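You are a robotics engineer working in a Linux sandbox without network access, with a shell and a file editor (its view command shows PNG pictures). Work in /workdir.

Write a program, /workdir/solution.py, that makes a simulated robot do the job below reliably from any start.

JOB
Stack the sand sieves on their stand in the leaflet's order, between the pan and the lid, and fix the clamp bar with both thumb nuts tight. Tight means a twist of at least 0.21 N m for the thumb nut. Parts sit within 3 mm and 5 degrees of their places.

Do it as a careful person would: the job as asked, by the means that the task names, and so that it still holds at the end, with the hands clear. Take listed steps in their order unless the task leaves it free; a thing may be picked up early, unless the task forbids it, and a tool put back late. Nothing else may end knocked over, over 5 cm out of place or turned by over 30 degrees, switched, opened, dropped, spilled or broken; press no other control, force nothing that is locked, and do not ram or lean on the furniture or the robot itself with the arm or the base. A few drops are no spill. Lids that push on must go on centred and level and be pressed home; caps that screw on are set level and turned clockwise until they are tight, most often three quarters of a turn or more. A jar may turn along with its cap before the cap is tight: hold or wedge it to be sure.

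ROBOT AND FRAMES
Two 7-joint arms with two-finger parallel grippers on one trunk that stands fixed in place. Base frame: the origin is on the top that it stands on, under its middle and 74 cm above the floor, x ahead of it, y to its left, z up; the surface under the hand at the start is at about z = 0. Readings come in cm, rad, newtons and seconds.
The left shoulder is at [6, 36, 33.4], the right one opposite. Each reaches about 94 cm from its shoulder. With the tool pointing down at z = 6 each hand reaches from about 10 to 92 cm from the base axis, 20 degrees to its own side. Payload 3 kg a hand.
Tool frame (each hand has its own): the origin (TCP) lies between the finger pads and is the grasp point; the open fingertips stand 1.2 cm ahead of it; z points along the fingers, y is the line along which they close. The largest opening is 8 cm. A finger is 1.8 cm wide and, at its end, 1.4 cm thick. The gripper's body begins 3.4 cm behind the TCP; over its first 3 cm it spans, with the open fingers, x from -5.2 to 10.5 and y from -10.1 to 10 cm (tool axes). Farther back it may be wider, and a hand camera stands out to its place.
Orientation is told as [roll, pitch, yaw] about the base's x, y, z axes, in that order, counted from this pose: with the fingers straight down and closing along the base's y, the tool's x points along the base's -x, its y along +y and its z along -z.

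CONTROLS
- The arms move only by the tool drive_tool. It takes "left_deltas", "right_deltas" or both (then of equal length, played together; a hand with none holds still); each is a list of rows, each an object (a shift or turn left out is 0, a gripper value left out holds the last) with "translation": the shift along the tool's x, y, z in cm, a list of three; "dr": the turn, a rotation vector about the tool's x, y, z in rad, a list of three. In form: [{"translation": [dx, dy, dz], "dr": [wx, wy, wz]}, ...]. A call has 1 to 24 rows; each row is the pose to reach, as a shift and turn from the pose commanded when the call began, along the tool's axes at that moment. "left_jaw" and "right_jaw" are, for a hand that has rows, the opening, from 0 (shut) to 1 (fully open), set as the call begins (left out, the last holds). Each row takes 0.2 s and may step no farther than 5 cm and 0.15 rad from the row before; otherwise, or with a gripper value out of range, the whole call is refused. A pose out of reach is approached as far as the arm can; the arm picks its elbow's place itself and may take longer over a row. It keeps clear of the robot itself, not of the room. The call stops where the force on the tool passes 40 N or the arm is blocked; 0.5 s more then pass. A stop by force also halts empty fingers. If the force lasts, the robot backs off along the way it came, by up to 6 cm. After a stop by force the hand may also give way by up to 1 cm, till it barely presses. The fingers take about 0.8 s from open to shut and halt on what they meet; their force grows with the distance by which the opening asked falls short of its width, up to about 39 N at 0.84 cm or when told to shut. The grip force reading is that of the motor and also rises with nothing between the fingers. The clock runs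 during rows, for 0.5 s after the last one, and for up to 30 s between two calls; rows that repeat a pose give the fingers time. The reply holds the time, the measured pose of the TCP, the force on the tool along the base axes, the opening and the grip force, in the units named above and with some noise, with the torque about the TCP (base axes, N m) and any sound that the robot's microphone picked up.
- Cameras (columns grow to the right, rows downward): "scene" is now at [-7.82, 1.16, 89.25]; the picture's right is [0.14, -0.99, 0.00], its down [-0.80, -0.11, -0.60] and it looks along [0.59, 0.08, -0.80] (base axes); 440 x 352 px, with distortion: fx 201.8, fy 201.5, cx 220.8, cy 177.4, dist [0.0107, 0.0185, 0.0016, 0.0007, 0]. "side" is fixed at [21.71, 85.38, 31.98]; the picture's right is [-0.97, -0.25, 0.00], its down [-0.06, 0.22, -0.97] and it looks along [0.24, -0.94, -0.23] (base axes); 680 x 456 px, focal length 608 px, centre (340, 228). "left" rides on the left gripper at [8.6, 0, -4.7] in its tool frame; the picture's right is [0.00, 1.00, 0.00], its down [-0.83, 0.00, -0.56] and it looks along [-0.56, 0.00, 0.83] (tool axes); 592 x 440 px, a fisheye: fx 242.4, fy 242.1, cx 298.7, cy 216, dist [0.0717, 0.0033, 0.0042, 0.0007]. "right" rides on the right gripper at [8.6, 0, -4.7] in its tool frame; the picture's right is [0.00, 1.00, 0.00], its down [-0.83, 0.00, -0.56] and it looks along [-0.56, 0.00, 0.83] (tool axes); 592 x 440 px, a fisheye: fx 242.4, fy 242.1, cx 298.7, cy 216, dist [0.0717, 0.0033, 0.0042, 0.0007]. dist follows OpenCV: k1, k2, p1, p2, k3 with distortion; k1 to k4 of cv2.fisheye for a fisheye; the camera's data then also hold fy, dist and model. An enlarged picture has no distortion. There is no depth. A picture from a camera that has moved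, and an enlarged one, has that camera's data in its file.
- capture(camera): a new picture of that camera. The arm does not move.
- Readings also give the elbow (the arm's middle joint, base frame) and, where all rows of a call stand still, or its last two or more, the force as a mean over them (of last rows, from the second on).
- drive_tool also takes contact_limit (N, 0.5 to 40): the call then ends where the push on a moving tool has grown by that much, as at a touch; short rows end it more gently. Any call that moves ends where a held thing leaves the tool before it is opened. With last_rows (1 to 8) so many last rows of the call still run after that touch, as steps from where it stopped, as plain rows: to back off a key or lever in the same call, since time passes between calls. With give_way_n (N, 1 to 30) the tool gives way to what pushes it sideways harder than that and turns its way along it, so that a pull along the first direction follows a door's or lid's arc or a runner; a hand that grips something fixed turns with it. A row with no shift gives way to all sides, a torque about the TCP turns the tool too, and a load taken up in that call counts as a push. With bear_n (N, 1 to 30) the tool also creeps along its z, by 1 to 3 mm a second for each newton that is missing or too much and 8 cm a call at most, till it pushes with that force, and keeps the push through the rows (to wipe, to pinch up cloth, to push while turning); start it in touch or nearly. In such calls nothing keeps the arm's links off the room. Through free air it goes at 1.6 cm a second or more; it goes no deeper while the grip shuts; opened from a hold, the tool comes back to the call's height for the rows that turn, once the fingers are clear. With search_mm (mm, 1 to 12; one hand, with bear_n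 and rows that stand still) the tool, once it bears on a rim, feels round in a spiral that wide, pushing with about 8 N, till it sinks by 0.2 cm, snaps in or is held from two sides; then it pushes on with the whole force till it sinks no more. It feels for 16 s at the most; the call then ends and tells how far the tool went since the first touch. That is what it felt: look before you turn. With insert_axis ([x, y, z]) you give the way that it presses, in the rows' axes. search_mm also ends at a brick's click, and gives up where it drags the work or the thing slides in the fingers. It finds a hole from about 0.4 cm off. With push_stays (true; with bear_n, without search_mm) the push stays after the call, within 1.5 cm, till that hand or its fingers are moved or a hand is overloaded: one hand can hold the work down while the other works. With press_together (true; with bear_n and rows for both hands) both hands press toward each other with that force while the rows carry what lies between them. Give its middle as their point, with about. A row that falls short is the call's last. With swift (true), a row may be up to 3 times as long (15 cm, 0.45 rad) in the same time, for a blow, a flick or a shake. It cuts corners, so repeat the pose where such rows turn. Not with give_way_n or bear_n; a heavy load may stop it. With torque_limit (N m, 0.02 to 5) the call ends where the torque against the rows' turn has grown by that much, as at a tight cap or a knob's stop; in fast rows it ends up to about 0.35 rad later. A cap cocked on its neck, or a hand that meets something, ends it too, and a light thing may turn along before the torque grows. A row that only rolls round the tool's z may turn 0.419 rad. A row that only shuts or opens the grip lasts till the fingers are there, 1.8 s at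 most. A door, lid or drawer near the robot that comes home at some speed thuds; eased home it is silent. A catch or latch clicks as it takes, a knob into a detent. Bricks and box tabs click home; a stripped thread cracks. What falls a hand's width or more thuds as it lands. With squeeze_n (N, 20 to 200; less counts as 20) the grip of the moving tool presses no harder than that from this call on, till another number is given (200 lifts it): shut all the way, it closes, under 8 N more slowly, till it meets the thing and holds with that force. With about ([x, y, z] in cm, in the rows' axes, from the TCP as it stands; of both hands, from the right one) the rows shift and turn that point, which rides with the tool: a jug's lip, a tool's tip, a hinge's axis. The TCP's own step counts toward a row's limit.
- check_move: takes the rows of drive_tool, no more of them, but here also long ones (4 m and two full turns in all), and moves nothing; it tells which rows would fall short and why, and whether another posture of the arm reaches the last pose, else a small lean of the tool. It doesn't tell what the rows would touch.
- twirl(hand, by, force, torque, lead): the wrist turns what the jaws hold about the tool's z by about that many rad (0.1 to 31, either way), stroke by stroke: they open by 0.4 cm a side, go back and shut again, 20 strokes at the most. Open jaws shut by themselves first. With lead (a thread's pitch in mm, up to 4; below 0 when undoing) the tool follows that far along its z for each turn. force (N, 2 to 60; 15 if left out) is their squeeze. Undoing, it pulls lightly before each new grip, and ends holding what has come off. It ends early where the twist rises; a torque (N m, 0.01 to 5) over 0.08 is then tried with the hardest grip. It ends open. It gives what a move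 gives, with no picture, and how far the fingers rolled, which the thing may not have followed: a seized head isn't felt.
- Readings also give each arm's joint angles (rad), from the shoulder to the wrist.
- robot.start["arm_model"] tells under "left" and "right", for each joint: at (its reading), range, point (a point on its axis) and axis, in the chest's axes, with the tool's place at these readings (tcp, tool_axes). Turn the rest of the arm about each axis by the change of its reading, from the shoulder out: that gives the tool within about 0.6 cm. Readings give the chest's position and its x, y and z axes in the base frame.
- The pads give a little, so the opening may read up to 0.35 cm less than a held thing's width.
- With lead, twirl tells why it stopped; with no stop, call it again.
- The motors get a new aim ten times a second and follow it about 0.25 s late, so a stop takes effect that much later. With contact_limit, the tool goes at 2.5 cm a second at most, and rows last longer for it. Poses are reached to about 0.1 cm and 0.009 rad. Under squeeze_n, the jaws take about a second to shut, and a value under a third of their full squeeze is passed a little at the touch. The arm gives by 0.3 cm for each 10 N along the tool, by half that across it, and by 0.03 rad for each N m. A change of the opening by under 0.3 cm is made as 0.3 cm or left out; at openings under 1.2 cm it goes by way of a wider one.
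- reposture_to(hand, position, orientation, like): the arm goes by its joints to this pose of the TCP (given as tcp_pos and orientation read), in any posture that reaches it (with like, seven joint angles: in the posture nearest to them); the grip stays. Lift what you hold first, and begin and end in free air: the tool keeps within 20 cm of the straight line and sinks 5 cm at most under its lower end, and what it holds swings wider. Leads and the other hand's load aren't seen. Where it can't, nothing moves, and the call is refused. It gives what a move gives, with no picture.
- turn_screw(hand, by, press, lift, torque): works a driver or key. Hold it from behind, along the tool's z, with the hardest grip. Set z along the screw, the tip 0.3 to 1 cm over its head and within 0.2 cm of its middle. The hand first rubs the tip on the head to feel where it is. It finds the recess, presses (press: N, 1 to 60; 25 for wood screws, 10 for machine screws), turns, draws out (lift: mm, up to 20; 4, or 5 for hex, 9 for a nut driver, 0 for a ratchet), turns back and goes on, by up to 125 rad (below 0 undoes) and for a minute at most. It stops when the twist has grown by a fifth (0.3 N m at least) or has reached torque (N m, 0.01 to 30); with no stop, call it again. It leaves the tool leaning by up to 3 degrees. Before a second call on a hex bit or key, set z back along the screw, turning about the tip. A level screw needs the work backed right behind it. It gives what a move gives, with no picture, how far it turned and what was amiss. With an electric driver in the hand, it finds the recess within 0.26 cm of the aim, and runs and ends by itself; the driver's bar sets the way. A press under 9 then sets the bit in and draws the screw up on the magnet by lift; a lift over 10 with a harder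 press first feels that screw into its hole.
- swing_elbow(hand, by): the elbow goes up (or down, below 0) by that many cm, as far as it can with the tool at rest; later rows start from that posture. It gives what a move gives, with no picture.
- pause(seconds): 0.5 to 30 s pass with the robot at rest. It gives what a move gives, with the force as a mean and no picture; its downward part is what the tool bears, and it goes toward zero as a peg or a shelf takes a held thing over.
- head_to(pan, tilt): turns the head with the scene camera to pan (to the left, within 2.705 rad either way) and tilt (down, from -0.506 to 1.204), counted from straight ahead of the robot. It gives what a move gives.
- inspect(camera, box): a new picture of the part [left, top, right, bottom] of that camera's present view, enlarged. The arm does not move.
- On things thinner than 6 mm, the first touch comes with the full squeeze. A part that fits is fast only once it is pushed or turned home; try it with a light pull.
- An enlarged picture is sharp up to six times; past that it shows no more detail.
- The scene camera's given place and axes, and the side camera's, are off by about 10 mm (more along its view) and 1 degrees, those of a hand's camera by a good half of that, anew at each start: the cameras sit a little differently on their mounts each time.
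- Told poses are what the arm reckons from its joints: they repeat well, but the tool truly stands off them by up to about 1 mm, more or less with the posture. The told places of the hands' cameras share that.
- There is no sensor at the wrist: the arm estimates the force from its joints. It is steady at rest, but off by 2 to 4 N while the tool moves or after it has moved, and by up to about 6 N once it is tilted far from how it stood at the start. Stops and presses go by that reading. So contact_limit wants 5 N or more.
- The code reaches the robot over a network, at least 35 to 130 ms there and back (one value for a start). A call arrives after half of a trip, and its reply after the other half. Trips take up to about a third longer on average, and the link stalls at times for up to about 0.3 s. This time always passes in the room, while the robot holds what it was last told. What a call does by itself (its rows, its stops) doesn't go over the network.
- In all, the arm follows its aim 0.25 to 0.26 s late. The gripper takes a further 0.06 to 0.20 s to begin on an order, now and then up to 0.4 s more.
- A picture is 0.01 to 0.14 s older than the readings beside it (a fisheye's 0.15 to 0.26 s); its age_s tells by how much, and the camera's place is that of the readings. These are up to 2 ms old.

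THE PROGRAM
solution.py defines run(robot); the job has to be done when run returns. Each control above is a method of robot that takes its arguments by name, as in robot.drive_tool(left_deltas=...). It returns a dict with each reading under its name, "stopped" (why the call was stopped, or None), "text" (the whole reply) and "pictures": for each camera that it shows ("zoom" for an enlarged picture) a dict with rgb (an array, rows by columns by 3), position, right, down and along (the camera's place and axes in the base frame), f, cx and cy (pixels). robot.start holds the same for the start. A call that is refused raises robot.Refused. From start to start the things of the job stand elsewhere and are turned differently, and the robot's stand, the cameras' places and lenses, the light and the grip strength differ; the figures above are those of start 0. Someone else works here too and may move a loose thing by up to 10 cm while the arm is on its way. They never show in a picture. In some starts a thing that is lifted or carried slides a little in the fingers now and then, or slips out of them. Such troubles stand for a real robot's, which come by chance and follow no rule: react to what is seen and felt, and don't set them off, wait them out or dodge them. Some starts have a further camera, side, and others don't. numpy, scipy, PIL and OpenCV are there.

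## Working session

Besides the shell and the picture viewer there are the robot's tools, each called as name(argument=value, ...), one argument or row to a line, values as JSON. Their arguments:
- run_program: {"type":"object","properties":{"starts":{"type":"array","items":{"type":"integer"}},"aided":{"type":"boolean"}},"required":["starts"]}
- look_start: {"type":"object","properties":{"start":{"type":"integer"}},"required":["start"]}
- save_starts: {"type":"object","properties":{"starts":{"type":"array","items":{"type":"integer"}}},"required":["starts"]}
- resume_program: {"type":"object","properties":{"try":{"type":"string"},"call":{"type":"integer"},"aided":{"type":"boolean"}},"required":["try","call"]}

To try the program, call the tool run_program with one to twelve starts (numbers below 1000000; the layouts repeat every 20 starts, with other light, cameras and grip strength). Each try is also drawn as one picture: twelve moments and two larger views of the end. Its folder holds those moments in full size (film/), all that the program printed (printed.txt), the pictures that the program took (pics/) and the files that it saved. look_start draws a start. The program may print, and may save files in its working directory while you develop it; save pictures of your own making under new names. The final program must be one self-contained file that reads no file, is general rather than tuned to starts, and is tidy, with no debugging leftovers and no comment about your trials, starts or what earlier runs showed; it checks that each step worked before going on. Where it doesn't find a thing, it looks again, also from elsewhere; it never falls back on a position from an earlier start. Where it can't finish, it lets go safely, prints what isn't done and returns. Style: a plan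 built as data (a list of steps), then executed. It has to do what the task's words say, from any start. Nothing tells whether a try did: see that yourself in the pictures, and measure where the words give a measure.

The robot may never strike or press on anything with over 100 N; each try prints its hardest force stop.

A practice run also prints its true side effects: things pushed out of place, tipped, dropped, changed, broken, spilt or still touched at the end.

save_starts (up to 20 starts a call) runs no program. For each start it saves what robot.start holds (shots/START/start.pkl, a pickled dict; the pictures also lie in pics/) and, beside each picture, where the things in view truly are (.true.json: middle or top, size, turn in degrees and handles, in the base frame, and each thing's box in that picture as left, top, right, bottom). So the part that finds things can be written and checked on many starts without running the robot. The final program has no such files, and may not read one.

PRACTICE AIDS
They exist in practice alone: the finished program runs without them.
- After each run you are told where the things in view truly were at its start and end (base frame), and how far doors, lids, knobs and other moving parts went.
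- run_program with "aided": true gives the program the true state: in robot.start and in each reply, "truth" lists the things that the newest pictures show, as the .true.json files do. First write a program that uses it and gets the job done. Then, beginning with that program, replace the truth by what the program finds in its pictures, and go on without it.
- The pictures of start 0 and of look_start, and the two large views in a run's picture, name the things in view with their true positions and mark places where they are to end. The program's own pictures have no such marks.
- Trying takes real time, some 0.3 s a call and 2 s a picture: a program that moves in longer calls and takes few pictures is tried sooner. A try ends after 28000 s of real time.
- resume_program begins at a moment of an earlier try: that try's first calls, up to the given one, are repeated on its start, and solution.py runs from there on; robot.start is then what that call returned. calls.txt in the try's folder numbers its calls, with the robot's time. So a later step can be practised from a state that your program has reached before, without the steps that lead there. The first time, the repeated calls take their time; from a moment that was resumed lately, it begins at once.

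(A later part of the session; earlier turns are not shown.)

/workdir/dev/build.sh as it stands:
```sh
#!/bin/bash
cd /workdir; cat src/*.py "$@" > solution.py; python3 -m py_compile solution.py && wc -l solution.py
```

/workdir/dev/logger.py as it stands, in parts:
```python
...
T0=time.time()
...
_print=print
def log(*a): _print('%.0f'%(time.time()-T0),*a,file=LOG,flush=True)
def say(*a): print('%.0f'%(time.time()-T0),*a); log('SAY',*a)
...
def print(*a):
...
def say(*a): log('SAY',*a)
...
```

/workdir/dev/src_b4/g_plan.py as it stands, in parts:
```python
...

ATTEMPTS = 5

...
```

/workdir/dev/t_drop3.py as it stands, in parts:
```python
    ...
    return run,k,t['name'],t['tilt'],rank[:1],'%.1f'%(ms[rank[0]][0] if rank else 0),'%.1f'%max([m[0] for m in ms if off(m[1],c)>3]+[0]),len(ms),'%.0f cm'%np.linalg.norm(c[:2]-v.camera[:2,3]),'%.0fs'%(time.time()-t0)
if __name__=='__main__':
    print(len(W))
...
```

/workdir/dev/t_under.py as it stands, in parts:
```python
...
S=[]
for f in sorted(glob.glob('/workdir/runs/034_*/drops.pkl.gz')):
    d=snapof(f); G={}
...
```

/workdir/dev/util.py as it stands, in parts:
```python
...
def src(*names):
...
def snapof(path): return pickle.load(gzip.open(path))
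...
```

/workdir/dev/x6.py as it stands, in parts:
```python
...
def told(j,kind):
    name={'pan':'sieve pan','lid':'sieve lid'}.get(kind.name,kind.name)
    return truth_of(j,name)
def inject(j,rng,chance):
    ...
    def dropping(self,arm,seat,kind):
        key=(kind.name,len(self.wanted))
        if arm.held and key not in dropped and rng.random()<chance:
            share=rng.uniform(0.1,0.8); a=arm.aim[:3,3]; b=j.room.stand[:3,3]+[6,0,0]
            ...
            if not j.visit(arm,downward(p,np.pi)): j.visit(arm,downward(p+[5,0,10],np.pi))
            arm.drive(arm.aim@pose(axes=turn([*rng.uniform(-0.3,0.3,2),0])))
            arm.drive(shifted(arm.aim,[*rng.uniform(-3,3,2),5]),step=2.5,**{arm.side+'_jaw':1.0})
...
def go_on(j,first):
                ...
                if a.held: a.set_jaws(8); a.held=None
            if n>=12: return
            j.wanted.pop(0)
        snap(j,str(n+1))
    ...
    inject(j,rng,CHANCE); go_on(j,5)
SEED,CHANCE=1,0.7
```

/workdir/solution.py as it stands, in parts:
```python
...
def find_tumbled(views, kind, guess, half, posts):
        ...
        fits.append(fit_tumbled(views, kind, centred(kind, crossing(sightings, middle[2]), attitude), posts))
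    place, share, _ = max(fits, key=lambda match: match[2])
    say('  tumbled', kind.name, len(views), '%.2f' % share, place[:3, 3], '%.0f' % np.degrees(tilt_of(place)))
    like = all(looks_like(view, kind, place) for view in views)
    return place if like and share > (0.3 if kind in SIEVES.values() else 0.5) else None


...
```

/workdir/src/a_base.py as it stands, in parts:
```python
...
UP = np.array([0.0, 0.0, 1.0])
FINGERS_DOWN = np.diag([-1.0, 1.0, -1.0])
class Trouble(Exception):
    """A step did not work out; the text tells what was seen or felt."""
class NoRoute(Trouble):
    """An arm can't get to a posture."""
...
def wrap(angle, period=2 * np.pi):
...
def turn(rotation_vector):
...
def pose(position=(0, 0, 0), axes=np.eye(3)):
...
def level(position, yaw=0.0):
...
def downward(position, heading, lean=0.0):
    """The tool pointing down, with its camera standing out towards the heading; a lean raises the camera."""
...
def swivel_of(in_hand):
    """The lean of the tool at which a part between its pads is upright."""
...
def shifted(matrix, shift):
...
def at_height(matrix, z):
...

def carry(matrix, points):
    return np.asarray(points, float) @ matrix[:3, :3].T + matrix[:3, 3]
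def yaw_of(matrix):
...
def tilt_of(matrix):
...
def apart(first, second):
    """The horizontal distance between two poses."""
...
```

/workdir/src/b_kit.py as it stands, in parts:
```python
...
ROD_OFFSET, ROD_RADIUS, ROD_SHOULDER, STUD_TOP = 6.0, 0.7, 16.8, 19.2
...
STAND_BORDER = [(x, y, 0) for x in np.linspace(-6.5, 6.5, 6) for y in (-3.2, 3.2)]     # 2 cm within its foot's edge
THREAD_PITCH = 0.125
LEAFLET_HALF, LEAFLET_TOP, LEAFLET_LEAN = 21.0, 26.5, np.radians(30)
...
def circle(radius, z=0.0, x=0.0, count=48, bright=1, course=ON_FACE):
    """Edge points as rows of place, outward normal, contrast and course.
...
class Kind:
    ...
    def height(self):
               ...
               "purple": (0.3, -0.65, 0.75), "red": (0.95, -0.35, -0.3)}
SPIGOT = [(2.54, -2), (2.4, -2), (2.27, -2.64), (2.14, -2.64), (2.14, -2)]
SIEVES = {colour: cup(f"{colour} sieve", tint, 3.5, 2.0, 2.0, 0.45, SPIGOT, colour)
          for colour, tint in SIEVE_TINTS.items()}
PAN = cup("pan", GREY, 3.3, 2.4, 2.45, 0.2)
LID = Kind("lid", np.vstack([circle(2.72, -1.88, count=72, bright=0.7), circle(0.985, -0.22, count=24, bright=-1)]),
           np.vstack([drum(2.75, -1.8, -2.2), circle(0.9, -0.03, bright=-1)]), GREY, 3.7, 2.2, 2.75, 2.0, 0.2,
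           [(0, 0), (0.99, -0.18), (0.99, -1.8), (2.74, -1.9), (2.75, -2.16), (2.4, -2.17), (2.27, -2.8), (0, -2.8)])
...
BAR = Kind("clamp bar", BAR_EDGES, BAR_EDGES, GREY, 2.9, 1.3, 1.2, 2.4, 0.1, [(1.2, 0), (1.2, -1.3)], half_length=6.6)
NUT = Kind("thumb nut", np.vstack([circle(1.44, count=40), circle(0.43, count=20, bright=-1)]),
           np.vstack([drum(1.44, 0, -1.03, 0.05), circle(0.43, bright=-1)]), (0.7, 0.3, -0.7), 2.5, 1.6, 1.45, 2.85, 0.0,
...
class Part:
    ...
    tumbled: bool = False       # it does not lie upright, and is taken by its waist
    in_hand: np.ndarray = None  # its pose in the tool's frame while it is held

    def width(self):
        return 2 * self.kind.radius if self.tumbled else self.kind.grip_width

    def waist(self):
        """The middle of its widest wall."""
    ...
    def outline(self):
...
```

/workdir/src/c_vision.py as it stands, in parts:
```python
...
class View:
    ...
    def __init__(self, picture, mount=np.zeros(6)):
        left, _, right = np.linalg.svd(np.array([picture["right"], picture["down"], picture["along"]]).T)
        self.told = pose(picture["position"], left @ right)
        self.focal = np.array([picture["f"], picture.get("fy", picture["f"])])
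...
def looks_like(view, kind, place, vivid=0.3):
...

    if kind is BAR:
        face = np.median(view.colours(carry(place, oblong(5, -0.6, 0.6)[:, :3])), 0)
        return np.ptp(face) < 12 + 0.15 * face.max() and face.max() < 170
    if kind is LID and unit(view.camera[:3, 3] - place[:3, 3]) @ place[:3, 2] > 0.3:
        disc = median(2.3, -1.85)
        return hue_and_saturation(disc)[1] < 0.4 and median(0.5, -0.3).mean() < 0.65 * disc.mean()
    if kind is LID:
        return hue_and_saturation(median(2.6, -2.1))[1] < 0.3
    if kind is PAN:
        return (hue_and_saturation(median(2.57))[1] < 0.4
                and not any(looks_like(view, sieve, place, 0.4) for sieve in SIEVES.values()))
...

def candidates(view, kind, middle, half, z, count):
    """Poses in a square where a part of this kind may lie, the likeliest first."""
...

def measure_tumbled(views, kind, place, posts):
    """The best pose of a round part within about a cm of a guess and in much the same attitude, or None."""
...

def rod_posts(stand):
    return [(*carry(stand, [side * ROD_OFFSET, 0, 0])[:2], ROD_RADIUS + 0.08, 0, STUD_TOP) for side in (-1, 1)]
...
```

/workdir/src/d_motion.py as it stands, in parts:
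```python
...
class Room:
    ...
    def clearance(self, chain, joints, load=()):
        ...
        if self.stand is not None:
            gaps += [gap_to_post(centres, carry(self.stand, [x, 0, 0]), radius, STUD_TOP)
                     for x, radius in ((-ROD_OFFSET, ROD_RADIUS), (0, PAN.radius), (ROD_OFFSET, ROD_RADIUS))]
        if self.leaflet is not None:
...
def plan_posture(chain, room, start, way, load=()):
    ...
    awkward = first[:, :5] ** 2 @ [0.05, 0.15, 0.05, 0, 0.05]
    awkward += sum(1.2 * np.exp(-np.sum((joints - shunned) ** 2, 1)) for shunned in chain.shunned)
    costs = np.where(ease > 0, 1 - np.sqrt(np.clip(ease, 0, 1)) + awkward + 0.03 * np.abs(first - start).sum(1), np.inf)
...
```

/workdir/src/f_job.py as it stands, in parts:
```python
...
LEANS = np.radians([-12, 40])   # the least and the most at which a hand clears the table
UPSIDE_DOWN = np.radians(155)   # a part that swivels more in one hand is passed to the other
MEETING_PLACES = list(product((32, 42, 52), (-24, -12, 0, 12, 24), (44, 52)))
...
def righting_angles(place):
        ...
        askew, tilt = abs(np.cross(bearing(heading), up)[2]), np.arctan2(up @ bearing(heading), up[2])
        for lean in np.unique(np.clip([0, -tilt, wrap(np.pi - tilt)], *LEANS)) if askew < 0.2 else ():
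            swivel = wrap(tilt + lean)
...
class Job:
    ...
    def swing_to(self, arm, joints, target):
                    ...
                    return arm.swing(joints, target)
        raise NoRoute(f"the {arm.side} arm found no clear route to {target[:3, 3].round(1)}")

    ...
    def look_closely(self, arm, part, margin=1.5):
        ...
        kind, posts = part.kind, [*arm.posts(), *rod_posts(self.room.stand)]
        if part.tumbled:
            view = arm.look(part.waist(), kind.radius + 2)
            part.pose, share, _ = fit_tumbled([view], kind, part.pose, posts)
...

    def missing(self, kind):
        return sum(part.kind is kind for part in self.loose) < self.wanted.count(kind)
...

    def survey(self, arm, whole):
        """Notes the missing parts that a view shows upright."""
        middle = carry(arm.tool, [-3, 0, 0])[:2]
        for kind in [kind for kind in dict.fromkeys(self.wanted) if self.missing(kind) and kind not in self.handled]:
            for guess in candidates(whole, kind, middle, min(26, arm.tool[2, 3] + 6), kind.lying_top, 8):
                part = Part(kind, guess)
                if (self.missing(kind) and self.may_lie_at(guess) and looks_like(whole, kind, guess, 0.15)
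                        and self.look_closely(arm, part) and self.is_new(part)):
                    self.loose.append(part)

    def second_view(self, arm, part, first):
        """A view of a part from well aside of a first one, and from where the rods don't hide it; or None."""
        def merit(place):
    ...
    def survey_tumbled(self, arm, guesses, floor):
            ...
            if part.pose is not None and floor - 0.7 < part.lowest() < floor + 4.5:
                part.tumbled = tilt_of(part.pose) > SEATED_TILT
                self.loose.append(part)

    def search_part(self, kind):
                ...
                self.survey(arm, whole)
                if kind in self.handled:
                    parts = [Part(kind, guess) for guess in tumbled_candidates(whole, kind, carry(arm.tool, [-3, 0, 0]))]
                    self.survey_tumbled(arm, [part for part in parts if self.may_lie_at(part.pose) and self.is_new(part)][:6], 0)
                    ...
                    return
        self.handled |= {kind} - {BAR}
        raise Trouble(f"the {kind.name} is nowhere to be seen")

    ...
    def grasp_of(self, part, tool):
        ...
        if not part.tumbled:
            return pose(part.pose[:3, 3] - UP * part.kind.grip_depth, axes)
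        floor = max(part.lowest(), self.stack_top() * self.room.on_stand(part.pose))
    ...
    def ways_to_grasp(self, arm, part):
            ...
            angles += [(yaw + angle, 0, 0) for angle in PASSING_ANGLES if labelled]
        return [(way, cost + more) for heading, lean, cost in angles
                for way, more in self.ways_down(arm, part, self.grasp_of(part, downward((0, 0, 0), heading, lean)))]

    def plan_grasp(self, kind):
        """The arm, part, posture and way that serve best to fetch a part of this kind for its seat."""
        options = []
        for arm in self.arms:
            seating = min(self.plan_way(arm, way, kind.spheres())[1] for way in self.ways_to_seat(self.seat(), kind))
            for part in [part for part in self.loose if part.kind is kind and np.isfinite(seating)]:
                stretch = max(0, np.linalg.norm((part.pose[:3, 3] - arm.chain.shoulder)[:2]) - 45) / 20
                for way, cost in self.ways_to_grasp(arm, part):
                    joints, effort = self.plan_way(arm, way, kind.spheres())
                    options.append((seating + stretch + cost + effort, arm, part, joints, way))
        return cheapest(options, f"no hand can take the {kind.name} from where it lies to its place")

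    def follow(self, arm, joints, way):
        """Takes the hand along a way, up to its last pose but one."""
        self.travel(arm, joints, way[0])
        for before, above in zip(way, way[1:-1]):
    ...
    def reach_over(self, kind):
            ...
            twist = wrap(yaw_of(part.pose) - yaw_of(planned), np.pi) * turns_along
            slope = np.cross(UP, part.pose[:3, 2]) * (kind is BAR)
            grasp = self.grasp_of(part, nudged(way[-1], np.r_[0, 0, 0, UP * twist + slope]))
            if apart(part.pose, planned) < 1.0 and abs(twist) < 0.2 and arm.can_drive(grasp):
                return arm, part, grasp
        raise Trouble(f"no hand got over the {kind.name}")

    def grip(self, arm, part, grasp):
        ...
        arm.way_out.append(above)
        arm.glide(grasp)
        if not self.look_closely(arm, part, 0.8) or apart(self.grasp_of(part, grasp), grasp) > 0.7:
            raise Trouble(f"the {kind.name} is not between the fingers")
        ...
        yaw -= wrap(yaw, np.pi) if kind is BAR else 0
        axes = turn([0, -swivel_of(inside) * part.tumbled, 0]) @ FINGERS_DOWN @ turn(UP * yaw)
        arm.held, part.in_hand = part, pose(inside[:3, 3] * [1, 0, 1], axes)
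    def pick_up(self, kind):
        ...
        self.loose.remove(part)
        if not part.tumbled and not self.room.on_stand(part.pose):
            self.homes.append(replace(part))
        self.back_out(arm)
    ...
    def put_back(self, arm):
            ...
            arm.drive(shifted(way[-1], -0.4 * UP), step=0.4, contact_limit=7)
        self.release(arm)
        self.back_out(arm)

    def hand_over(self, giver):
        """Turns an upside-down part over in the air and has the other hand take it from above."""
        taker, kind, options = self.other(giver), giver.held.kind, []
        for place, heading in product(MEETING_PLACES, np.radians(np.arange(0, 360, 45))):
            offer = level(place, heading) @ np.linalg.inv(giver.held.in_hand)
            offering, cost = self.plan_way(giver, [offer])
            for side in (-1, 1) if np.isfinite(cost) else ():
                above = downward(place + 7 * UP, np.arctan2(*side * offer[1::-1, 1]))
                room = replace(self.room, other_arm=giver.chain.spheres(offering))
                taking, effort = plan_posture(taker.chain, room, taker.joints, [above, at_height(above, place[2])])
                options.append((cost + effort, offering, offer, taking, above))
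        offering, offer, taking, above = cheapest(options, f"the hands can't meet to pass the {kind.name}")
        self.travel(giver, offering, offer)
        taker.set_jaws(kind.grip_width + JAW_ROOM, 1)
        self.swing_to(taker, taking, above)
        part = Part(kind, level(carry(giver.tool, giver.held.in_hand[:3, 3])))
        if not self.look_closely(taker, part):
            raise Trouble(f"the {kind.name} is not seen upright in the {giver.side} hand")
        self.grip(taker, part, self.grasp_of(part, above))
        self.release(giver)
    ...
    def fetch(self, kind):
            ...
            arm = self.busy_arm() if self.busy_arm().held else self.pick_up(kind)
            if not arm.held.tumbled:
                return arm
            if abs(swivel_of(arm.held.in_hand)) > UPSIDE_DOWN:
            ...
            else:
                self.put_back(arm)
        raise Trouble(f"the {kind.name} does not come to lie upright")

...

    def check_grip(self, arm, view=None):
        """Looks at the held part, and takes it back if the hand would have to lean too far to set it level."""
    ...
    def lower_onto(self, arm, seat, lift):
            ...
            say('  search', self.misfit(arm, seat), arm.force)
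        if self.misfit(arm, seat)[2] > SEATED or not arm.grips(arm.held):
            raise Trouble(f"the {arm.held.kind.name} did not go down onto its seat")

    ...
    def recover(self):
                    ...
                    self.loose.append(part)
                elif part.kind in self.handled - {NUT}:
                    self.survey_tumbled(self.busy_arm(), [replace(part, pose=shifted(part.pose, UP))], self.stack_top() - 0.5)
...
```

```bash
cd /workdir && python3 - <<'EOF'
p='src/b_kit.py'; s=open(p).read()
s=s.replace("SPIGOT = [(2.54, -2), (2.4, -2), (2.27, -2.64), (2.14, -2.64), (2.14, -2)]","SPIGOT = [(2.55, -2.06), (2.41, -2.08), (2.28, -2.65), (2.13, -2.65), (2.12, -2.06)]")
open(p,'w').write(s)
p='src/c_vision.py'; s=open(p).read()
old=s[s.index('def measure_tumbled'):s.index('def rod_posts')]
new='''def polish_tumbled(views, kind, match, posts):
    """The best match within about a cm of a given one."""
    for step in (0.6, 0.3):
        match = max((fit_tumbled(views, kind, shifted(match[0], shift), posts)
                     for shift in product((0, -step, step), repeat=3)), key=lambda other: other[1])
    return match


def find_tumbled(views, kind, guess, half, posts):
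    """The pose of a round part in any attitude within so many cm of the guess, or None."""
    middle = carry(guess, -UP * kind.height() / 2)
    scores, places = zip(*[spot_tumbled(view, kind, middle, half) for view in views])
    ranks, fits = np.argsort(-sum(score.max(1) for score in scores)), []
    for attitude in [0, len(ranks) - 1, *ranks[ranks < len(ranks) / 2][:8], *ranks[ranks > len(ranks) / 2][:8]]:
        sightings = [(view.camera[:3, 3], places[0][score[attitude].argmax()]) for view, score in zip(views, scores)]
        fits.append(fit_tumbled(views, kind, centred(kind, crossing(sightings, middle[2]), attitude), posts))
    best = max(fits, key=lambda match: match[2])
    if len(views) > 1:
        rival = fit_tumbled(views, kind, best[0] @ pose(-UP * kind.height(), FINGERS_DOWN), posts)
        best = max((polish_tumbled(views, kind, match, posts) for match in (best, rival)), key=lambda match: match[2])
    place, share, _ = best
    say('  tumbled', kind.name, len(views), '%.2f' % share, place[:3, 3], '%.0f' % np.degrees(tilt_of(place)))
    like = any(looks_like(view, kind, place) for view in views)
    return place if like and share > (0.3 if kind in SIEVES.values() else 0.5) else None


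'''
open(p,'w').write(s.replace(old,new))
EOF
cat > dev/t_refit2.py <<'EOF'
from util import *
from multiprocessing import Pool
from itertools import combinations
g=src(); globals().update({k:v for k,v in g.items() if not k.startswith('__')})
KINDS={'sieve pan':PAN,'sieve lid':LID,'thumb nut':NUT,**{k.name:k for k in SIEVES.values()}}
W=[]
for f in sorted(glob.glob('/workdir/runs/034_*/drops.pkl.gz')):
    d=snapof(f); G={}
    for s in d['shots']:
        if s['name'] in KINDS: G.setdefault((s['name'],round(s['truth'][0]['centre'][0])),[]).append(s)
    for ss in G.values():
        tilt=ss[0]['truth'][0]['tilt']
        P=[p for p in combinations(ss,2) if np.linalg.norm(np.subtract(p[0]['pic']['position'],p[1]['pic']['position']))>8]
        W+=[(f.split('/')[3][9:],p,d['stand']) for p in P[:3 if tilt>80 else 1 if tilt<5 else 0]]
def one(i):
    cv2.setNumThreads(1); run,ss,stand=W[i]; t=ss[0]['truth'][0]; K=KINDS[t['name']]; V=[View(s['pic'],s['mount']) for s in ss[:3]]; posts=rod_posts(stand); t0=time.time()
    out=[]; g['say']=lambda *a:out.append(a[3])
    def err(p): return 'none' if p is None else '%.2f/%.0f'%(np.linalg.norm(carry(p,-UP*K.height()/2)-t['centre']),np.degrees(tilt_of(p))-t['tilt'])
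    p=find_tumbled(V[:2],K,level(np.array(t['centre'])+[0.7,-0.6,K.height()/2]),2,posts)
    return run,t['name'],t['tilt'],err(p),*out
if __name__=='__main__':
    for r in Pool(2).imap(one,range(len(W))): print(*r,end=' | ',flush=True)
EOF
cd dev; OMP_NUM_THREADS=1 timeout 560 python3 t_refit2.py
```

```text
0 sieve pan 90 0.09/-0 0.88 | 0 sieve pan 90 0.07/0 0.71 | 0 sieve pan 90 0.10/-1 0.80 | 0 thumb nut 0 none 0.26 | 10 yellow sieve 180 0.04/-0 0.64 | 10 yellow sieve 180 0.09/-1 0.65 | 10 yellow sieve 180 0.11/-1 0.63 | 10 purple sieve 180 0.09/-0 0.73 | 10 sieve lid 136 0.20/0 0.88 | 10 thumb nut 180 0.26/-1 0.80 | 11 yellow sieve 0 0.18/0 0.93 | 11 blue sieve 0 0.06/1 0.92 | 12 thumb nut 90 0.20/-0 0.59 | 12 thumb nut 90 0.22/-1 0.63 | 12 thumb nut 47 0.21/-1 0.73 | 14 sieve pan 180 0.04/-1 0.90 | 14 purple sieve 3 0.10/-1 0.87 | 14 red sieve 90 0.19/-0 0.68 | 14 thumb nut 90 0.04/-0 0.76 | 14 thumb nut 90 0.03/0 0.75 | 15 sieve lid 136 0.10/0 0.82 | 15 sieve lid 136 0.16/2 0.72 | 15 sieve lid 136 0.17/-2 0.74 | 15 thumb nut 180 0.29/-2 0.89 | 6 purple sieve 0 0.20/2 0.61 | 6 sieve lid 136 0.15/-1 0.80 | 8 yellow sieve 0 0.06/0 0.93 | 8 purple sieve 180 0.09/-0 0.61 | 8 thumb nut 90 0.17/0 0.81 | 8 thumb nut 90 0.07/-1 0.79 | 8 thumb nut 90 0.37/0 0.70 | 
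```

```bash
cd /workdir && cp -r src dev/src_b5 && python3 - <<'EOF'
def edit(p,*pairs):
    s=open(p).read()
    for a,b in pairs:
        assert s.count(a)==1,(p,a,s.count(a))
        s=s.replace(a,b)
    open(p,'w').write(s)
def between(p,a,b):
    s=open(p).read(); return s[s.index(a):s.index(b)]
edit('src/c_vision.py',
 ("    return place if like and share > (0.3 if kind in SIEVES.values() else 0.5) else None","    return place if like and share > (0.45 if len(views) > 1 else 0.35) else None"),
 (between('src/c_vision.py','def polish_tumbled','def find_tumbled'),'''def polish_tumbled(views, kind, place, posts):
    """Like fit_tumbled, for a guess that may be a cm off."""
    for step in (0.6, 0.3):
        match = max((fit_tumbled(views, kind, shifted(place, shift), posts)
                     for shift in product((0, -step, step), repeat=3)), key=lambda other: other[1])
        place = match[0]
    return match


'''),
 (between('src/c_vision.py','    best = max(fits, key=lambda match: match[2])\n','    say(\'  tumbled'),'''    place, share, _ = max(fits, key=lambda match: match[2])
    if len(views) > 1:
        place, share, _ = max((polish_tumbled(views, kind, guess, posts) for guess in (place, overturned(place, kind.height()))),
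                              key=lambda match: match[2])
'''),
 ('def candidates(','''def shows_pad(view, place):
    """Whether the clamp bar's red pad is on the face that is seen."""
    return hue_shares(view.colours(carry(place, circle(0.5, BAR.rise - BAR_THICKNESS)[:, :3])), 0.5)["red"] > 0.5


def candidates('''))
edit('src/a_base.py',('def carry(','''def overturned(matrix, thickness):
    """The pose of a thing turned upside down in the same place."""
    return matrix @ pose(-UP * thickness, FINGERS_DOWN)


def carry('''))
edit('src/b_kit.py',('THREAD_PITCH = 0.125','BAR_THICKNESS = 1.0\nTHREAD_PITCH = 0.125'),
 ("    in_hand: np.ndarray = None  # its pose in the tool's frame while it is held\n","""    in_hand: np.ndarray = None  # its pose in the tool's frame while it is held
    views: tuple = ()           # in which it was found tumbled
    grip_at: float = 0.0        # how far along its x it is taken
"""))
edit('src/d_motion.py',
 ("""            gaps += [gap_to_post(centres, carry(self.stand, [x, 0, 0]), radius, STUD_TOP)
                     for x, radius in ((-ROD_OFFSET, ROD_RADIUS), (0, PAN.radius), (ROD_OFFSET, ROD_RADIUS))]""",
  """            gaps += [gap_to_post(centres, carry(self.stand, [x, 0, 0]), radius, STUD_TOP)
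                     for x, radius in ((-ROD_OFFSET, 1.7), (0, PAN.radius), (ROD_OFFSET, 1.7))]"""),
 ("    awkward += sum(1.2 * np.exp(-np.sum((joints - shunned) ** 2, 1)) for shunned in chain.shunned)",
  "    awkward += sum(0.7 * np.exp(-np.sum((posture - shunned) ** 2, 1)) for shunned in chain.shunned for posture in (first, joints))"))
p='src/f_job.py'
edit(p,
 ("        for lean in np.unique(np.clip([0, -tilt, wrap(np.pi - tilt)], *LEANS)) if askew < 0.2 else ():",
  "        for lean in np.unique(np.clip([0, DODGING_LEAN, -tilt, wrap(np.pi - tilt)], *LEANS)) if askew < 0.2 else ():"),
 ("UPSIDE_DOWN = np.radians(155)","DODGING_LEAN = np.radians(25)   # keeps the wrist off the stand\nUPSIDE_DOWN = np.radians(145)"),
 ("""        raise NoRoute(f"the {arm.side} arm found no clear route""","""        arm.chain.shunned.append(joints)
        raise NoRoute(f"the {arm.side} arm found no clear route"""),
 (between(p,'        if part.tumbled:\n            view = arm.look(part.waist()','    def missing('),'''        if part.tumbled and kind is not BAR:
            view = arm.look(part.waist(), kind.radius + 2)
            place = polish_tumbled([*part.views, view], kind, part.pose, posts)[0]
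            part.pose, share, _ = fit_tumbled([view], kind, place, posts)
            say('  refit', kind.name, '%.2f' % share, part.pose[:3, 3], '%.0f' % np.degrees(tilt_of(part.pose)))
            return share > 0.3
        view = arm.look(part.outline(), kind.radius + margin)
        place = find_part(view, kind, overturned(part.pose, BAR_THICKNESS) if part.tumbled else part.pose, margin, posts)
        if place is None:
            return False
        if kind is BAR:
            part.tumbled = shows_pad(view, place)
            place = overturned(place, BAR_THICKNESS) if part.tumbled else place
        elif kind in SIEVES.values():
            heading, seen = label_heading(view, place)
            yaw = heading - np.pi / 2 if seen or not part.label_seen else yaw_of(part.pose)
            place, part.label_seen = place @ level((0, 0, 0), yaw - yaw_of(place)), seen or part.label_seen
        part.pose = place
        return True

'''),
 (between(p,'    def survey(self','    def second_view'),'''    def survey(self, arm, whole):
        """Notes the missing parts that a view shows lying level. Round parts that may be tumbled need a second view."""
        middle, half = carry(arm.tool, [-3, 0, 0])[:2], min(26, arm.tool[2, 3] + 6)
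        layers = [(kind, kind.lying_top) for kind in dict.fromkeys(self.wanted) if kind is BAR or kind not in self.handled]
        for kind, z in layers + [(BAR, 1.5)] * (BAR in self.handled):
            for guess in candidates(whole, kind, middle, half, z, 8) if self.missing(kind) else ():
                part = Part(kind, guess)
                if (self.missing(kind) and self.may_lie_at(guess) and looks_like(whole, kind, guess, 0.15)
                        and self.look_closely(arm, part) and self.is_new(part)):
                    self.loose.append(part)

'''),
 ("                part.tumbled = tilt_of(part.pose) > SEATED_TILT\n","                part.tumbled, part.views = tilt_of(part.pose) > SEATED_TILT, (view, second)\n"),
 ("                if kind in self.handled:\n                    parts","                if kind in self.handled - {BAR}:\n                    parts"),
 ("        self.handled |= {kind} - {BAR}\n        raise","        self.handled.add(kind)\n        raise"),
 ("        self.handled |= {kind} - {BAR}\n        arm.set_jaws(0, 5)","        self.handled.add(kind)\n        arm.set_jaws(0, 5)"),
 ("elif part.kind in self.handled - {NUT}:","elif part.kind in self.handled - {BAR, NUT}:"),
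 ("            return pose(part.pose[:3, 3] - UP * part.kind.grip_depth, axes)","            return pose(carry(part.pose, [part.grip_at, 0, 0]) - UP * part.kind.grip_depth, axes)"),
 (between(p,'        if part.tumbled:\n            angles = righting','        return [(way, cost + more)'),'''        if kind is BAR:
            angles = [(yaw, 0, 0), (yaw + np.pi, 0, 0)]
        elif part.tumbled:
            angles = righting_angles(part.pose)
        else:
            labelled, headings = kind in SIEVES.values(), np.radians(np.arange(0, 360, 20))
            angles = [(yaw + angle, 0, 0) for angle in PASSING_ANGLES if labelled]
            angles += [(heading, 0, 1.5 * labelled) for heading in headings]
            angles += [(heading, DODGING_LEAN, 5) for heading in headings]
'''),
 (between(p,'    def plan_grasp','    def follow('),'''    def plan_grasp(self, kind):
        """The arm, part, posture and way that serve best to fetch a part of this kind for its seat."""
        ways, options = [], [(np.inf,)]
        for arm in self.arms:
            seating = min(5, *[self.plan_way(arm, way, kind.spheres())[1] for way in self.ways_to_seat(self.seat(), kind)])
            for part in [part for part in self.loose if part.kind is kind and (seating < 5 or part.tumbled)]:
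                stretch = max(0, np.linalg.norm((part.pose[:3, 3] - arm.chain.shoulder)[:2]) - 45) / 20
                ways += [(seating + stretch + cost, arm, part, way) for way, cost in self.ways_to_grasp(arm, part)]
        for cost, arm, part, way in sorted(ways, key=lambda option: option[0]):
            if cost < min(option[0] for option in options):
                joints, effort = self.plan_way(arm, way, kind.spheres())
                options.append((cost + effort, arm, part, joints, way))
        return cheapest(options, f"no hand can take the {kind.name} from where it lies to its place")

'''),
 ("            slope = np.cross(UP, part.pose[:3, 2]) * (kind is BAR)","            slope = np.cross(UP, part.pose[:3, 2]) * part.pose[2, 2] * (kind is BAR)"),
 ("""            if apart(part.pose, planned) < 1.0 and abs(twist) < 0.2 and arm.can_drive(grasp):
                return arm, part, grasp
""","""            if apart(part.pose, planned) < 1.0 and abs(twist) < 0.2:
                if arm.can_drive(grasp):
                    return arm, part, grasp
                arm.chain.shunned.append(arm.joints)
"""),
 (between(p,'        arm.glide(grasp)\n','        self.handled.add(kind)\n        arm.set_jaws(0, 5)'),'''        touched = arm.drive(grasp, contact_limit=10)
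        lowest = arm.tool[2, 3] + 0.2 if touched else 0
        if lowest > grasp[2, 3] + 0.8:
            raise Trouble(f"the hand met something on its way down to the {kind.name}")
        if touched:
            arm.glide(at_height(grasp, lowest), None)
        if not self.look_closely(arm, part, 0.8) or apart(self.grasp_of(part, grasp), grasp) > 0.7:
            raise Trouble(f"the {kind.name} is not between the fingers")
        grasp = self.grasp_of(part, grasp)
        arm.glide(shifted(arm.aim, (at_height(grasp, max(grasp[2, 3], lowest)) - arm.tool)[:3, 3]))
'''),
 ("turn([0, -swivel_of(inside) * part.tumbled, 0])","turn([0, -swivel_of(inside), 0])"),
 ("        if not part.tumbled and not self.room.on_stand(part.pose):\n            self.homes","        if not part.tumbled and grasp[2, 2] < -0.99 and not self.room.on_stand(part.pose):\n            self.homes"),
 ("""        self.release(arm)
        self.back_out(arm)

    def hand_over""","""        self.release(arm)
        self.back_out(arm)
        if tilt_of(part.pose) < 0.3:
            self.loose.append(Part(part.kind, level(part.pose[:3, 3], yaw_of(part.pose))))

    def hand_over"""),
 (between(p,'        taker, kind, options = self.other(giver)','        if not self.look_closely(taker'),'''        taker, kind, options = self.other(giver), giver.held.kind, []
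        for place, heading in product(MEETING_PLACES, np.radians(np.arange(0, 360, 45))):
            offer = level(place, heading) @ np.linalg.inv(giver.held.in_hand)
            offering, cost = self.plan_way(giver, [offer])
            for side in (-1, 1) if np.isfinite(cost) else ():
                towards = side * offer[:3, 0 if kind is BAR else 1]
                part = Part(kind, level(place, np.arctan2(towards[1], towards[0])), grip_at=4.8 * (kind is BAR))
                grasp = self.grasp_of(part, downward(place, yaw_of(part.pose)))
                way, room = [shifted(grasp, 7 * UP), grasp], replace(self.room, other_arm=giver.chain.spheres(offering))
                taking, effort = plan_posture(taker.chain, room, taker.joints, way)
                options.append((cost + effort, offering, offer, taking, way[0], part))
        offering, offer, taking, above, part = cheapest(options, f"the hands can't meet to pass the {kind.name}")
        self.travel(giver, offering, offer)
        taker.set_jaws(kind.grip_width + JAW_ROOM, 1)
        self.swing_to(taker, taking, above)
'''),
 ("        self.grip(taker, part, self.grasp_of(part, above))","        twist = wrap(yaw_of(part.pose) - yaw_of(above), np.pi) * (kind is BAR)\n        self.grip(taker, part, self.grasp_of(part, level((0, 0, 0), twist) @ above))"),
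 (between(p,'            if not arm.held.tumbled:\n','        raise Trouble(f"the {kind.name} does not come'),'''            swivel = abs(swivel_of(arm.held.in_hand))
            if swivel > UPSIDE_DOWN:
                self.hand_over(arm)
            elif swivel > 0.2 or arm.held.tumbled or arm.held.grip_at:
                self.put_back(arm)
            else:
                return arm
'''),
 ("""        if self.misfit(arm, seat)[2] > SEATED or not arm.grips(arm.held):
            raise Trouble(f"the {arm.held.kind.name} did not go down onto its seat")""",
  """        if not arm.grips(arm.held):
            raise Trouble(f"the {arm.held.kind.name} left the fingers")
        if self.misfit(arm, seat)[2] > SEATED:
            self.take_back(arm, "did not go down onto its seat")"""),
 ("""            self.put_back(arm)
            raise Trouble(f"the {kind.name} swivelled in the fingers by {np.degrees(swivel):.0f} degrees")""",
  """            self.take_back(arm, f"swivelled in the fingers by {np.degrees(swivel):.0f} degrees")"""),
 ("    def check_grip(","""    def take_back(self, arm, reason):
        name = arm.held.kind.name
        self.put_back(arm)
        raise Trouble(f"the {name} {reason}")

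    def check_grip("""),
)
edit('src/g_plan.py',('ATTEMPTS = 5','ATTEMPTS = 7'))
EOF
sed -i 's/seating = min(5, \*\[self.plan_way(arm, way, kind.spheres())\[1\] for way in self.ways_to_seat(self.seat(), kind)\])/seating = min(9, *[self.plan_way(arm, way, kind.spheres())[1] for way in self.ways_to_seat(self.seat(), kind)])/; s/(seating < 5 or part.tumbled)/(seating < 9 or part.tumbled)/' src/f_job.py
sed -n 1,40p dev/t_plan2.py | cut -c1-240
```

```text
import sys; sys.path.insert(0,'dev')
from t_plan import *
for s in map(int,sys.argv[1:]):
    j=make(s); j.clear_hands(); j.room.leaflet=j.true_leaflet; j.room.stand,j.room.floor=j.true_stand,TRAVEL_FLOOR; out=[]
    for giver in j.arms:
        t0=time.time(); taker=j.other(giver); j.clear_hands(); j.visit(giver,downward((35,25*giver.sign,10.5),np.pi))
        giver.held=Part(PAN,np.eye(4),False,True,pose([0,0,1.75],turn([0,-np.pi,0])@FINGERS_DOWN))
        taker.set_jaws=lambda *a:None; j.look_closely=lambda *a:False
        try: j.hand_over(giver)
        except Trouble as e: out.append((giver.side,str(e)[:30],giver.tool[:3,3].round(),giver.joints.round(1),taker.joints.round(1),'%.0fs'%(time.time()-t0)))
        giver.held=None
        try: j.park(giver)
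        except Trouble as e: out.append('!!'+str(e))
    for o in out: print(s,*o)Traceback (most recent call last):
  File "<stdin>", line 129, in <module>
  File "<stdin>", line 8, in between
ValueError: substring not found
```

```bash
cd /workdir && cat > dev/ed.py <<'EOF'
def edit(p,*pairs):
    s=open(p).read()
    for a,b in pairs:
        if isinstance(a,tuple):
            i=s.index(a[0]); k=s.index(a[1],i); s=s[:i]+b+s[k:]; continue
        assert s.count(a)==1,(p,a,s.count(a))
        s=s.replace(a,b)
    open(p,'w').write(s)
EOF
python3 - <<'EOF'
import sys; sys.path.insert(0,'dev')
from ed import edit
p='src/f_job.py'
edit(p,
 ("        for lean in np.unique(np.clip([0, -tilt, wrap(np.pi - tilt)], *LEANS)) if askew < 0.2 else ():",
  "        for lean in np.unique(np.clip([0, DODGING_LEAN, -tilt, wrap(np.pi - tilt)], *LEANS)) if askew < 0.2 else ():"),
 ("UPSIDE_DOWN = np.radians(155)","DODGING_LEAN = np.radians(25)   # keeps the wrist off the stand\nUPSIDE_DOWN = np.radians(145)"),
 ("""        raise NoRoute(f"the {arm.side} arm found no clear route""","""        arm.chain.shunned.append(joints)
        raise NoRoute(f"the {arm.side} arm found no clear route"""),
 (('        if part.tumbled:\n            view = arm.look(part.waist()','    def missing('),'''        if part.tumbled and kind is not BAR:
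            view = arm.look(part.waist(), kind.radius + 2)
            place = polish_tumbled([*part.views, view], kind, part.pose, posts)[0]
            part.pose, share, _ = fit_tumbled([view], kind, place, posts)
            say('  refit', kind.name, '%.2f' % share, part.pose[:3, 3], '%.0f' % np.degrees(tilt_of(part.pose)))
            return share > 0.3
        view = arm.look(part.outline(), kind.radius + margin)
        place = find_part(view, kind, overturned(part.pose, BAR_THICKNESS) if part.tumbled else part.pose, margin, posts)
        if place is None:
            return False
        if kind is BAR:
            part.tumbled = shows_pad(view, place)
            place = overturned(place, BAR_THICKNESS) if part.tumbled else place
        elif kind in SIEVES.values():
            heading, seen = label_heading(view, place)
            yaw = heading - np.pi / 2 if seen or not part.label_seen else yaw_of(part.pose)
            place, part.label_seen = place @ level((0, 0, 0), yaw - yaw_of(place)), seen or part.label_seen
        part.pose = place
        return True

'''),
 (('    def survey(self','    def second_view'),'''    def survey(self, arm, whole):
        """Notes the missing parts that a view shows lying level. Round parts that may be tumbled need a second view."""
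        middle, half = carry(arm.tool, [-3, 0, 0])[:2], min(26, arm.tool[2, 3] + 6)
        layers = [(kind, kind.lying_top) for kind in dict.fromkeys(self.wanted) if kind is BAR or kind not in self.handled]
        for kind, z in layers + [(BAR, 1.5)] * (BAR in self.handled):
            for guess in candidates(whole, kind, middle, half, z, 8) if self.missing(kind) else ():
                part = Part(kind, guess)
                if (self.missing(kind) and self.may_lie_at(guess) and looks_like(whole, kind, guess, 0.15)
                        and self.look_closely(arm, part) and self.is_new(part)):
                    self.loose.append(part)

'''),
 ("                part.tumbled = tilt_of(part.pose) > SEATED_TILT\n","                part.tumbled, part.views = tilt_of(part.pose) > SEATED_TILT, (view, second)\n"),
 ("                if kind in self.handled:\n                    parts","                if kind in self.handled - {BAR}:\n                    parts"),
 ("        self.handled |= {kind} - {BAR}\n        raise","        self.handled.add(kind)\n        raise"),
 ("        self.handled |= {kind} - {BAR}\n        arm.set_jaws(0, 5)","        self.handled.add(kind)\n        arm.set_jaws(0, 5)"),
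 ("elif part.kind in self.handled - {NUT}:","elif part.kind in self.handled - {BAR, NUT}:"),
 ("            return pose(part.pose[:3, 3] - UP * part.kind.grip_depth, axes)","            return pose(carry(part.pose, [part.grip_at, 0, 0]) - UP * part.kind.grip_depth, axes)"),
 (('        if part.tumbled:\n            angles = righting','        return [(way, cost + more)'),'''        if kind is BAR:
            angles = [(yaw, 0, 0), (yaw + np.pi, 0, 0)]
        elif part.tumbled:
            angles = righting_angles(part.pose)
        else:
            labelled, headings = kind in SIEVES.values(), np.radians(np.arange(0, 360, 20))
            angles = [(yaw + angle, 0, 0) for angle in PASSING_ANGLES if labelled]
            angles += [(heading, 0, 1.5 * labelled) for heading in headings]
            angles += [(heading, DODGING_LEAN, 5) for heading in headings]
'''),
 (('    def plan_grasp','    def follow('),'''    def plan_grasp(self, kind):
        """The arm, part, posture and way that serve best to fetch a part of this kind for its seat."""
        ways, options = [], [(np.inf,)]
        for arm in self.arms:
            seating = min(self.plan_way(arm, way, kind.spheres())[1] for way in self.ways_to_seat(self.seat(), kind))
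            for part in [part for part in self.loose if part.kind is kind]:
                stretch = max(0, np.linalg.norm((part.pose[:3, 3] - arm.chain.shoulder)[:2]) - 45) / 20
                ways += [(seating + stretch + cost, arm, part, way) for way, cost in self.ways_to_grasp(arm, part)]
        for cost, arm, part, way in sorted(ways, key=lambda option: option[0]):
            if cost < min(option[0] for option in options):
                joints, effort = self.plan_way(arm, way, kind.spheres())
                options.append((cost + effort, arm, part, joints, way))
        return cheapest(options, f"no hand can take the {kind.name} from where it lies to its place")

'''),
 ("            slope = np.cross(UP, part.pose[:3, 2]) * (kind is BAR)","            slope = np.cross(UP, part.pose[:3, 2]) * part.pose[2, 2] * (kind is BAR)"),
 ("""            if apart(part.pose, planned) < 1.0 and abs(twist) < 0.2 and arm.can_drive(grasp):
                return arm, part, grasp
""","""            if apart(part.pose, planned) < 1.0 and abs(twist) < 0.2:
                if arm.can_drive(grasp):
                    return arm, part, grasp
                arm.chain.shunned.append(arm.joints)
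"""),
 (('        arm.glide(grasp)\n','        self.handled.add(kind)\n        arm.set_jaws(0, 5)'),'''        touched = arm.drive(grasp, contact_limit=10)
        lowest = arm.tool[2, 3] + 0.2 if touched else 0
        if lowest > grasp[2, 3] + 0.8:
            raise Trouble(f"the hand met something on its way down to the {kind.name}")
        if touched:
            arm.glide(at_height(grasp, lowest), None)
        if not self.look_closely(arm, part, 0.8) or apart(self.grasp_of(part, grasp), grasp) > 0.7:
            raise Trouble(f"the {kind.name} is not between the fingers")
        grasp = self.grasp_of(part, grasp)
        arm.glide(shifted(arm.aim, (at_height(grasp, max(grasp[2, 3], lowest)) - arm.tool)[:3, 3]))
'''),
 ("turn([0, -swivel_of(inside) * part.tumbled, 0])","turn([0, -swivel_of(inside), 0])"),
 ("        if not part.tumbled and not self.room.on_stand(part.pose):\n            self.homes","        if not part.tumbled and grasp[2, 2] < -0.99 and not self.room.on_stand(part.pose):\n            self.homes"),
 ("""        self.release(arm)
        self.back_out(arm)

    def hand_over""","""        self.release(arm)
        self.back_out(arm)
        if tilt_of(part.pose) < 0.3:
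            self.loose.append(Part(part.kind, level(part.pose[:3, 3], yaw_of(part.pose))))

    def hand_over"""),
 (('        taker, kind, options = self.other(giver)','        if not self.look_closely(taker'),'''        taker, kind, options = self.other(giver), giver.held.kind, []
        for place, heading in product(MEETING_PLACES, np.radians(np.arange(0, 360, 45))):
            offer = level(place, heading) @ np.linalg.inv(giver.held.in_hand)
            offering, cost = self.plan_way(giver, [offer])
            for side in (-1, 1) if np.isfinite(cost) else ():
                towards = side * offer[:3, 0 if kind is BAR else 1]
                part = Part(kind, level(place, np.arctan2(towards[1], towards[0])), grip_at=4.8 * (kind is BAR))
                grasp = self.grasp_of(part, downward(place, yaw_of(part.pose)))
                way, room = [shifted(grasp, 7 * UP), grasp], replace(self.room, other_arm=giver.chain.spheres(offering))
                taking, effort = plan_posture(taker.chain, room, taker.joints, way)
                options.append((cost + effort, offering, offer, taking, way[0], part))
        offering, offer, taking, above, part = cheapest(options, f"the hands can't meet to pass the {kind.name}")
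        self.travel(giver, offering, offer)
        taker.set_jaws(kind.grip_width + JAW_ROOM, 1)
        self.swing_to(taker, taking, above)
'''),
 ("        self.grip(taker, part, self.grasp_of(part, above))","        twist = wrap(yaw_of(part.pose) - yaw_of(above), np.pi) * (kind is BAR)\n        self.grip(taker, part, self.grasp_of(part, level((0, 0, 0), twist) @ above))"),
 (('            if not arm.held.tumbled:\n','        raise Trouble(f"the {kind.name} does not come'),'''            swivel = abs(swivel_of(arm.held.in_hand))
            if swivel > UPSIDE_DOWN:
                self.hand_over(arm)
            elif swivel > 0.2 or arm.held.tumbled or arm.held.grip_at:
                self.put_back(arm)
            else:
                return arm
'''),
 ("""        if self.misfit(arm, seat)[2] > SEATED or not arm.grips(arm.held):
            raise Trouble(f"the {arm.held.kind.name} did not go down onto its seat")""",
  """        if not arm.grips(arm.held):
            raise Trouble(f"the {arm.held.kind.name} left the fingers")
        if self.misfit(arm, seat)[2] > SEATED:
            self.take_back(arm, "did not go down onto its seat")"""),
 ("""            self.put_back(arm)
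            raise Trouble(f"the {kind.name} swivelled in the fingers by {np.degrees(swivel):.0f} degrees")""",
  """            self.take_back(arm, f"swivelled in the fingers by {np.degrees(swivel):.0f} degrees")"""),
 ("    def check_grip(","""    def take_back(self, arm, reason):
        name = arm.held.kind.name
        self.put_back(arm)
        raise Trouble(f"the {name} {reason}")

    def check_grip("""),
)
edit('src/g_plan.py',('ATTEMPTS = 5','ATTEMPTS = 7'))
edit('dev/t_plan2.py',("giver.held=Part(PAN,np.eye(4)","giver.held=Part(BAR if s%2 else PAN,np.eye(4)"))
EOF
(OMP_NUM_THREADS=1 timeout 550 python3 dev/t_plan.py 0 1 10 8 13 > /tmp/p1.txt 2>&1 & OMP_NUM_THREADS=1 timeout 550 python3 dev/t_plan2.py 0 1 13 > /tmp/p2.txt 2>&1;  OMP_NUM_THREADS=1 timeout 400 python3 dev/t_plan.py 19 9 >> /tmp/p2.txt 2>&1; wait); cat /tmp/p1.txt /tmp/p2.txt | cut -c1-200; grep -h -o "reposture.*hand_over\|PRINT   hand_over.*" runs/035_*/log.txt
```

```text
0 walls -61 60 68 leaf111 st1 cal111111 look11111 cal111111 look11111 panR bluL greL yelL purL redL lidR claR thuR2.6 thuR2.5 wallgap 4.3 37s
1 walls -70 50 66 leaf111 st1 cal101111 look11101 cal111111 look11111 panR bluL greL yelL purL redL lidR claR thuL4.3 thuR2.5 wallgap 5.0 38s
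10 walls -62 60 60 leaf111 st1 cal111111 look11111 cal111111 look11111 panR bluL greL yelL purL redL lidR claR thuR3.1 thuR2.6 wallgap 3.9 35s
8 walls -56 66 62 leaf111 st1 cal111111 look11111 cal111111 look11111 panR bluL greL yelL purL redL lidR claR thuL3.4 thuR2.8 wallgap 3.3 28s
13 walls -65 56 66 leaf111 st1 cal101111 look11111 cal111111 look11111 panR bluL greL yelL purL redL lidR claR thuL2.8 thuR2.4 wallgap 4.8 29s
0 left the pan is not seen upright in [32. 24. 42.] [-0.7  0.5  0.7  2.8  1.5  2.8 -1.6] [ 0.9  0.4  0.3  1.1 -0.1  1.7 -0.3] 7s
0 right the pan is not seen upright in [ 32. -24.  42.] [-0.7  0.5  0.7  2.8  1.5  2.8  1.5] [ 0.9  0.4  0.3  1.1 -0.1  1.7 -0.3] 8s
1 left the clamp bar is not seen upri [32. 12. 42.] [-0.2  0.5  0.6  2.7  1.8  2.8 -0.2] [ 0.5 -0.2  0.4  1.8  0.1  1.5 -0.6] 8s
1 right the clamp bar is not seen upri [ 32. -24.  42.] [-0.6  0.5  0.6  2.8  1.5  2.9 -0.1] [ 0.8  0.2  0.4  1.4 -0.1  1.6 -0.4] 8s
13 left the clamp bar is not seen upri [32. 12. 42.] [-0.2  0.5  0.7  2.6  1.7  2.8 -0.2] [ 0.5 -0.2  0.4  1.8  0.1  1.5 -0.6] 9s
13 right the clamp bar is not seen upri [ 32. -24.  42.] [-0.7  0.5  0.7  2.8  1.5  2.8  0.7] [ 0.8  0.2  0.4  1.4 -0.1  1.6  0.5] 10s
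19 walls -58 64 60 leaf111 st1 cal111111 look11111 cal101111 look11111 panR bluL greL yelL purL redL lidR claR thuL3.4 thuR2.7 wallgap 4.0 33s
9 walls -72 51 68 leaf111 st1 cal111111 look11101 cal111111 look11111 panR bluL greL yelL purL redL lidR claR thuR3.0 thuR2.9 wallgap 9.3 29s
PRINT   hand_over [([32.0, 11.9, 50.2], 154.0, 1)]
PRINT   hand_over [([42.0, 12.0, 50.0], 149.0, 2)]
PRINT   hand_over [([31.9, 23.9, 50.0], -39.0, 4)]
```

```bash
cd /workdir && python3 - <<'EOF'
import sys; sys.path.insert(0,'dev')
from ed import edit
edit('dev/x6.py',
 ("rng.random()<chance:","(rng.random()<chance or kind is BAR):"),
 ("rng.uniform(-0.3,0.3,2),0])))","rng.uniform(-0.55,0.55,2),0])))"),
 ("            if n>=12: return\n","            if n>=12 or n==5: return\n"),
 ("SEED,CHANCE=1,0.7","""SEED,CHANCE=2,0.5
def print(*a):
    log('PRINT',*a)
    if time.time()-T0>3600 and 'Trouble' in a[0]: raise SystemExit('out of time')
    if a[0] in('FAILED','done'): _print(*a)"""))
EOF
dev/build.sh dev/logger.py dev/x6.py
```

```text
1940 solution.py
```

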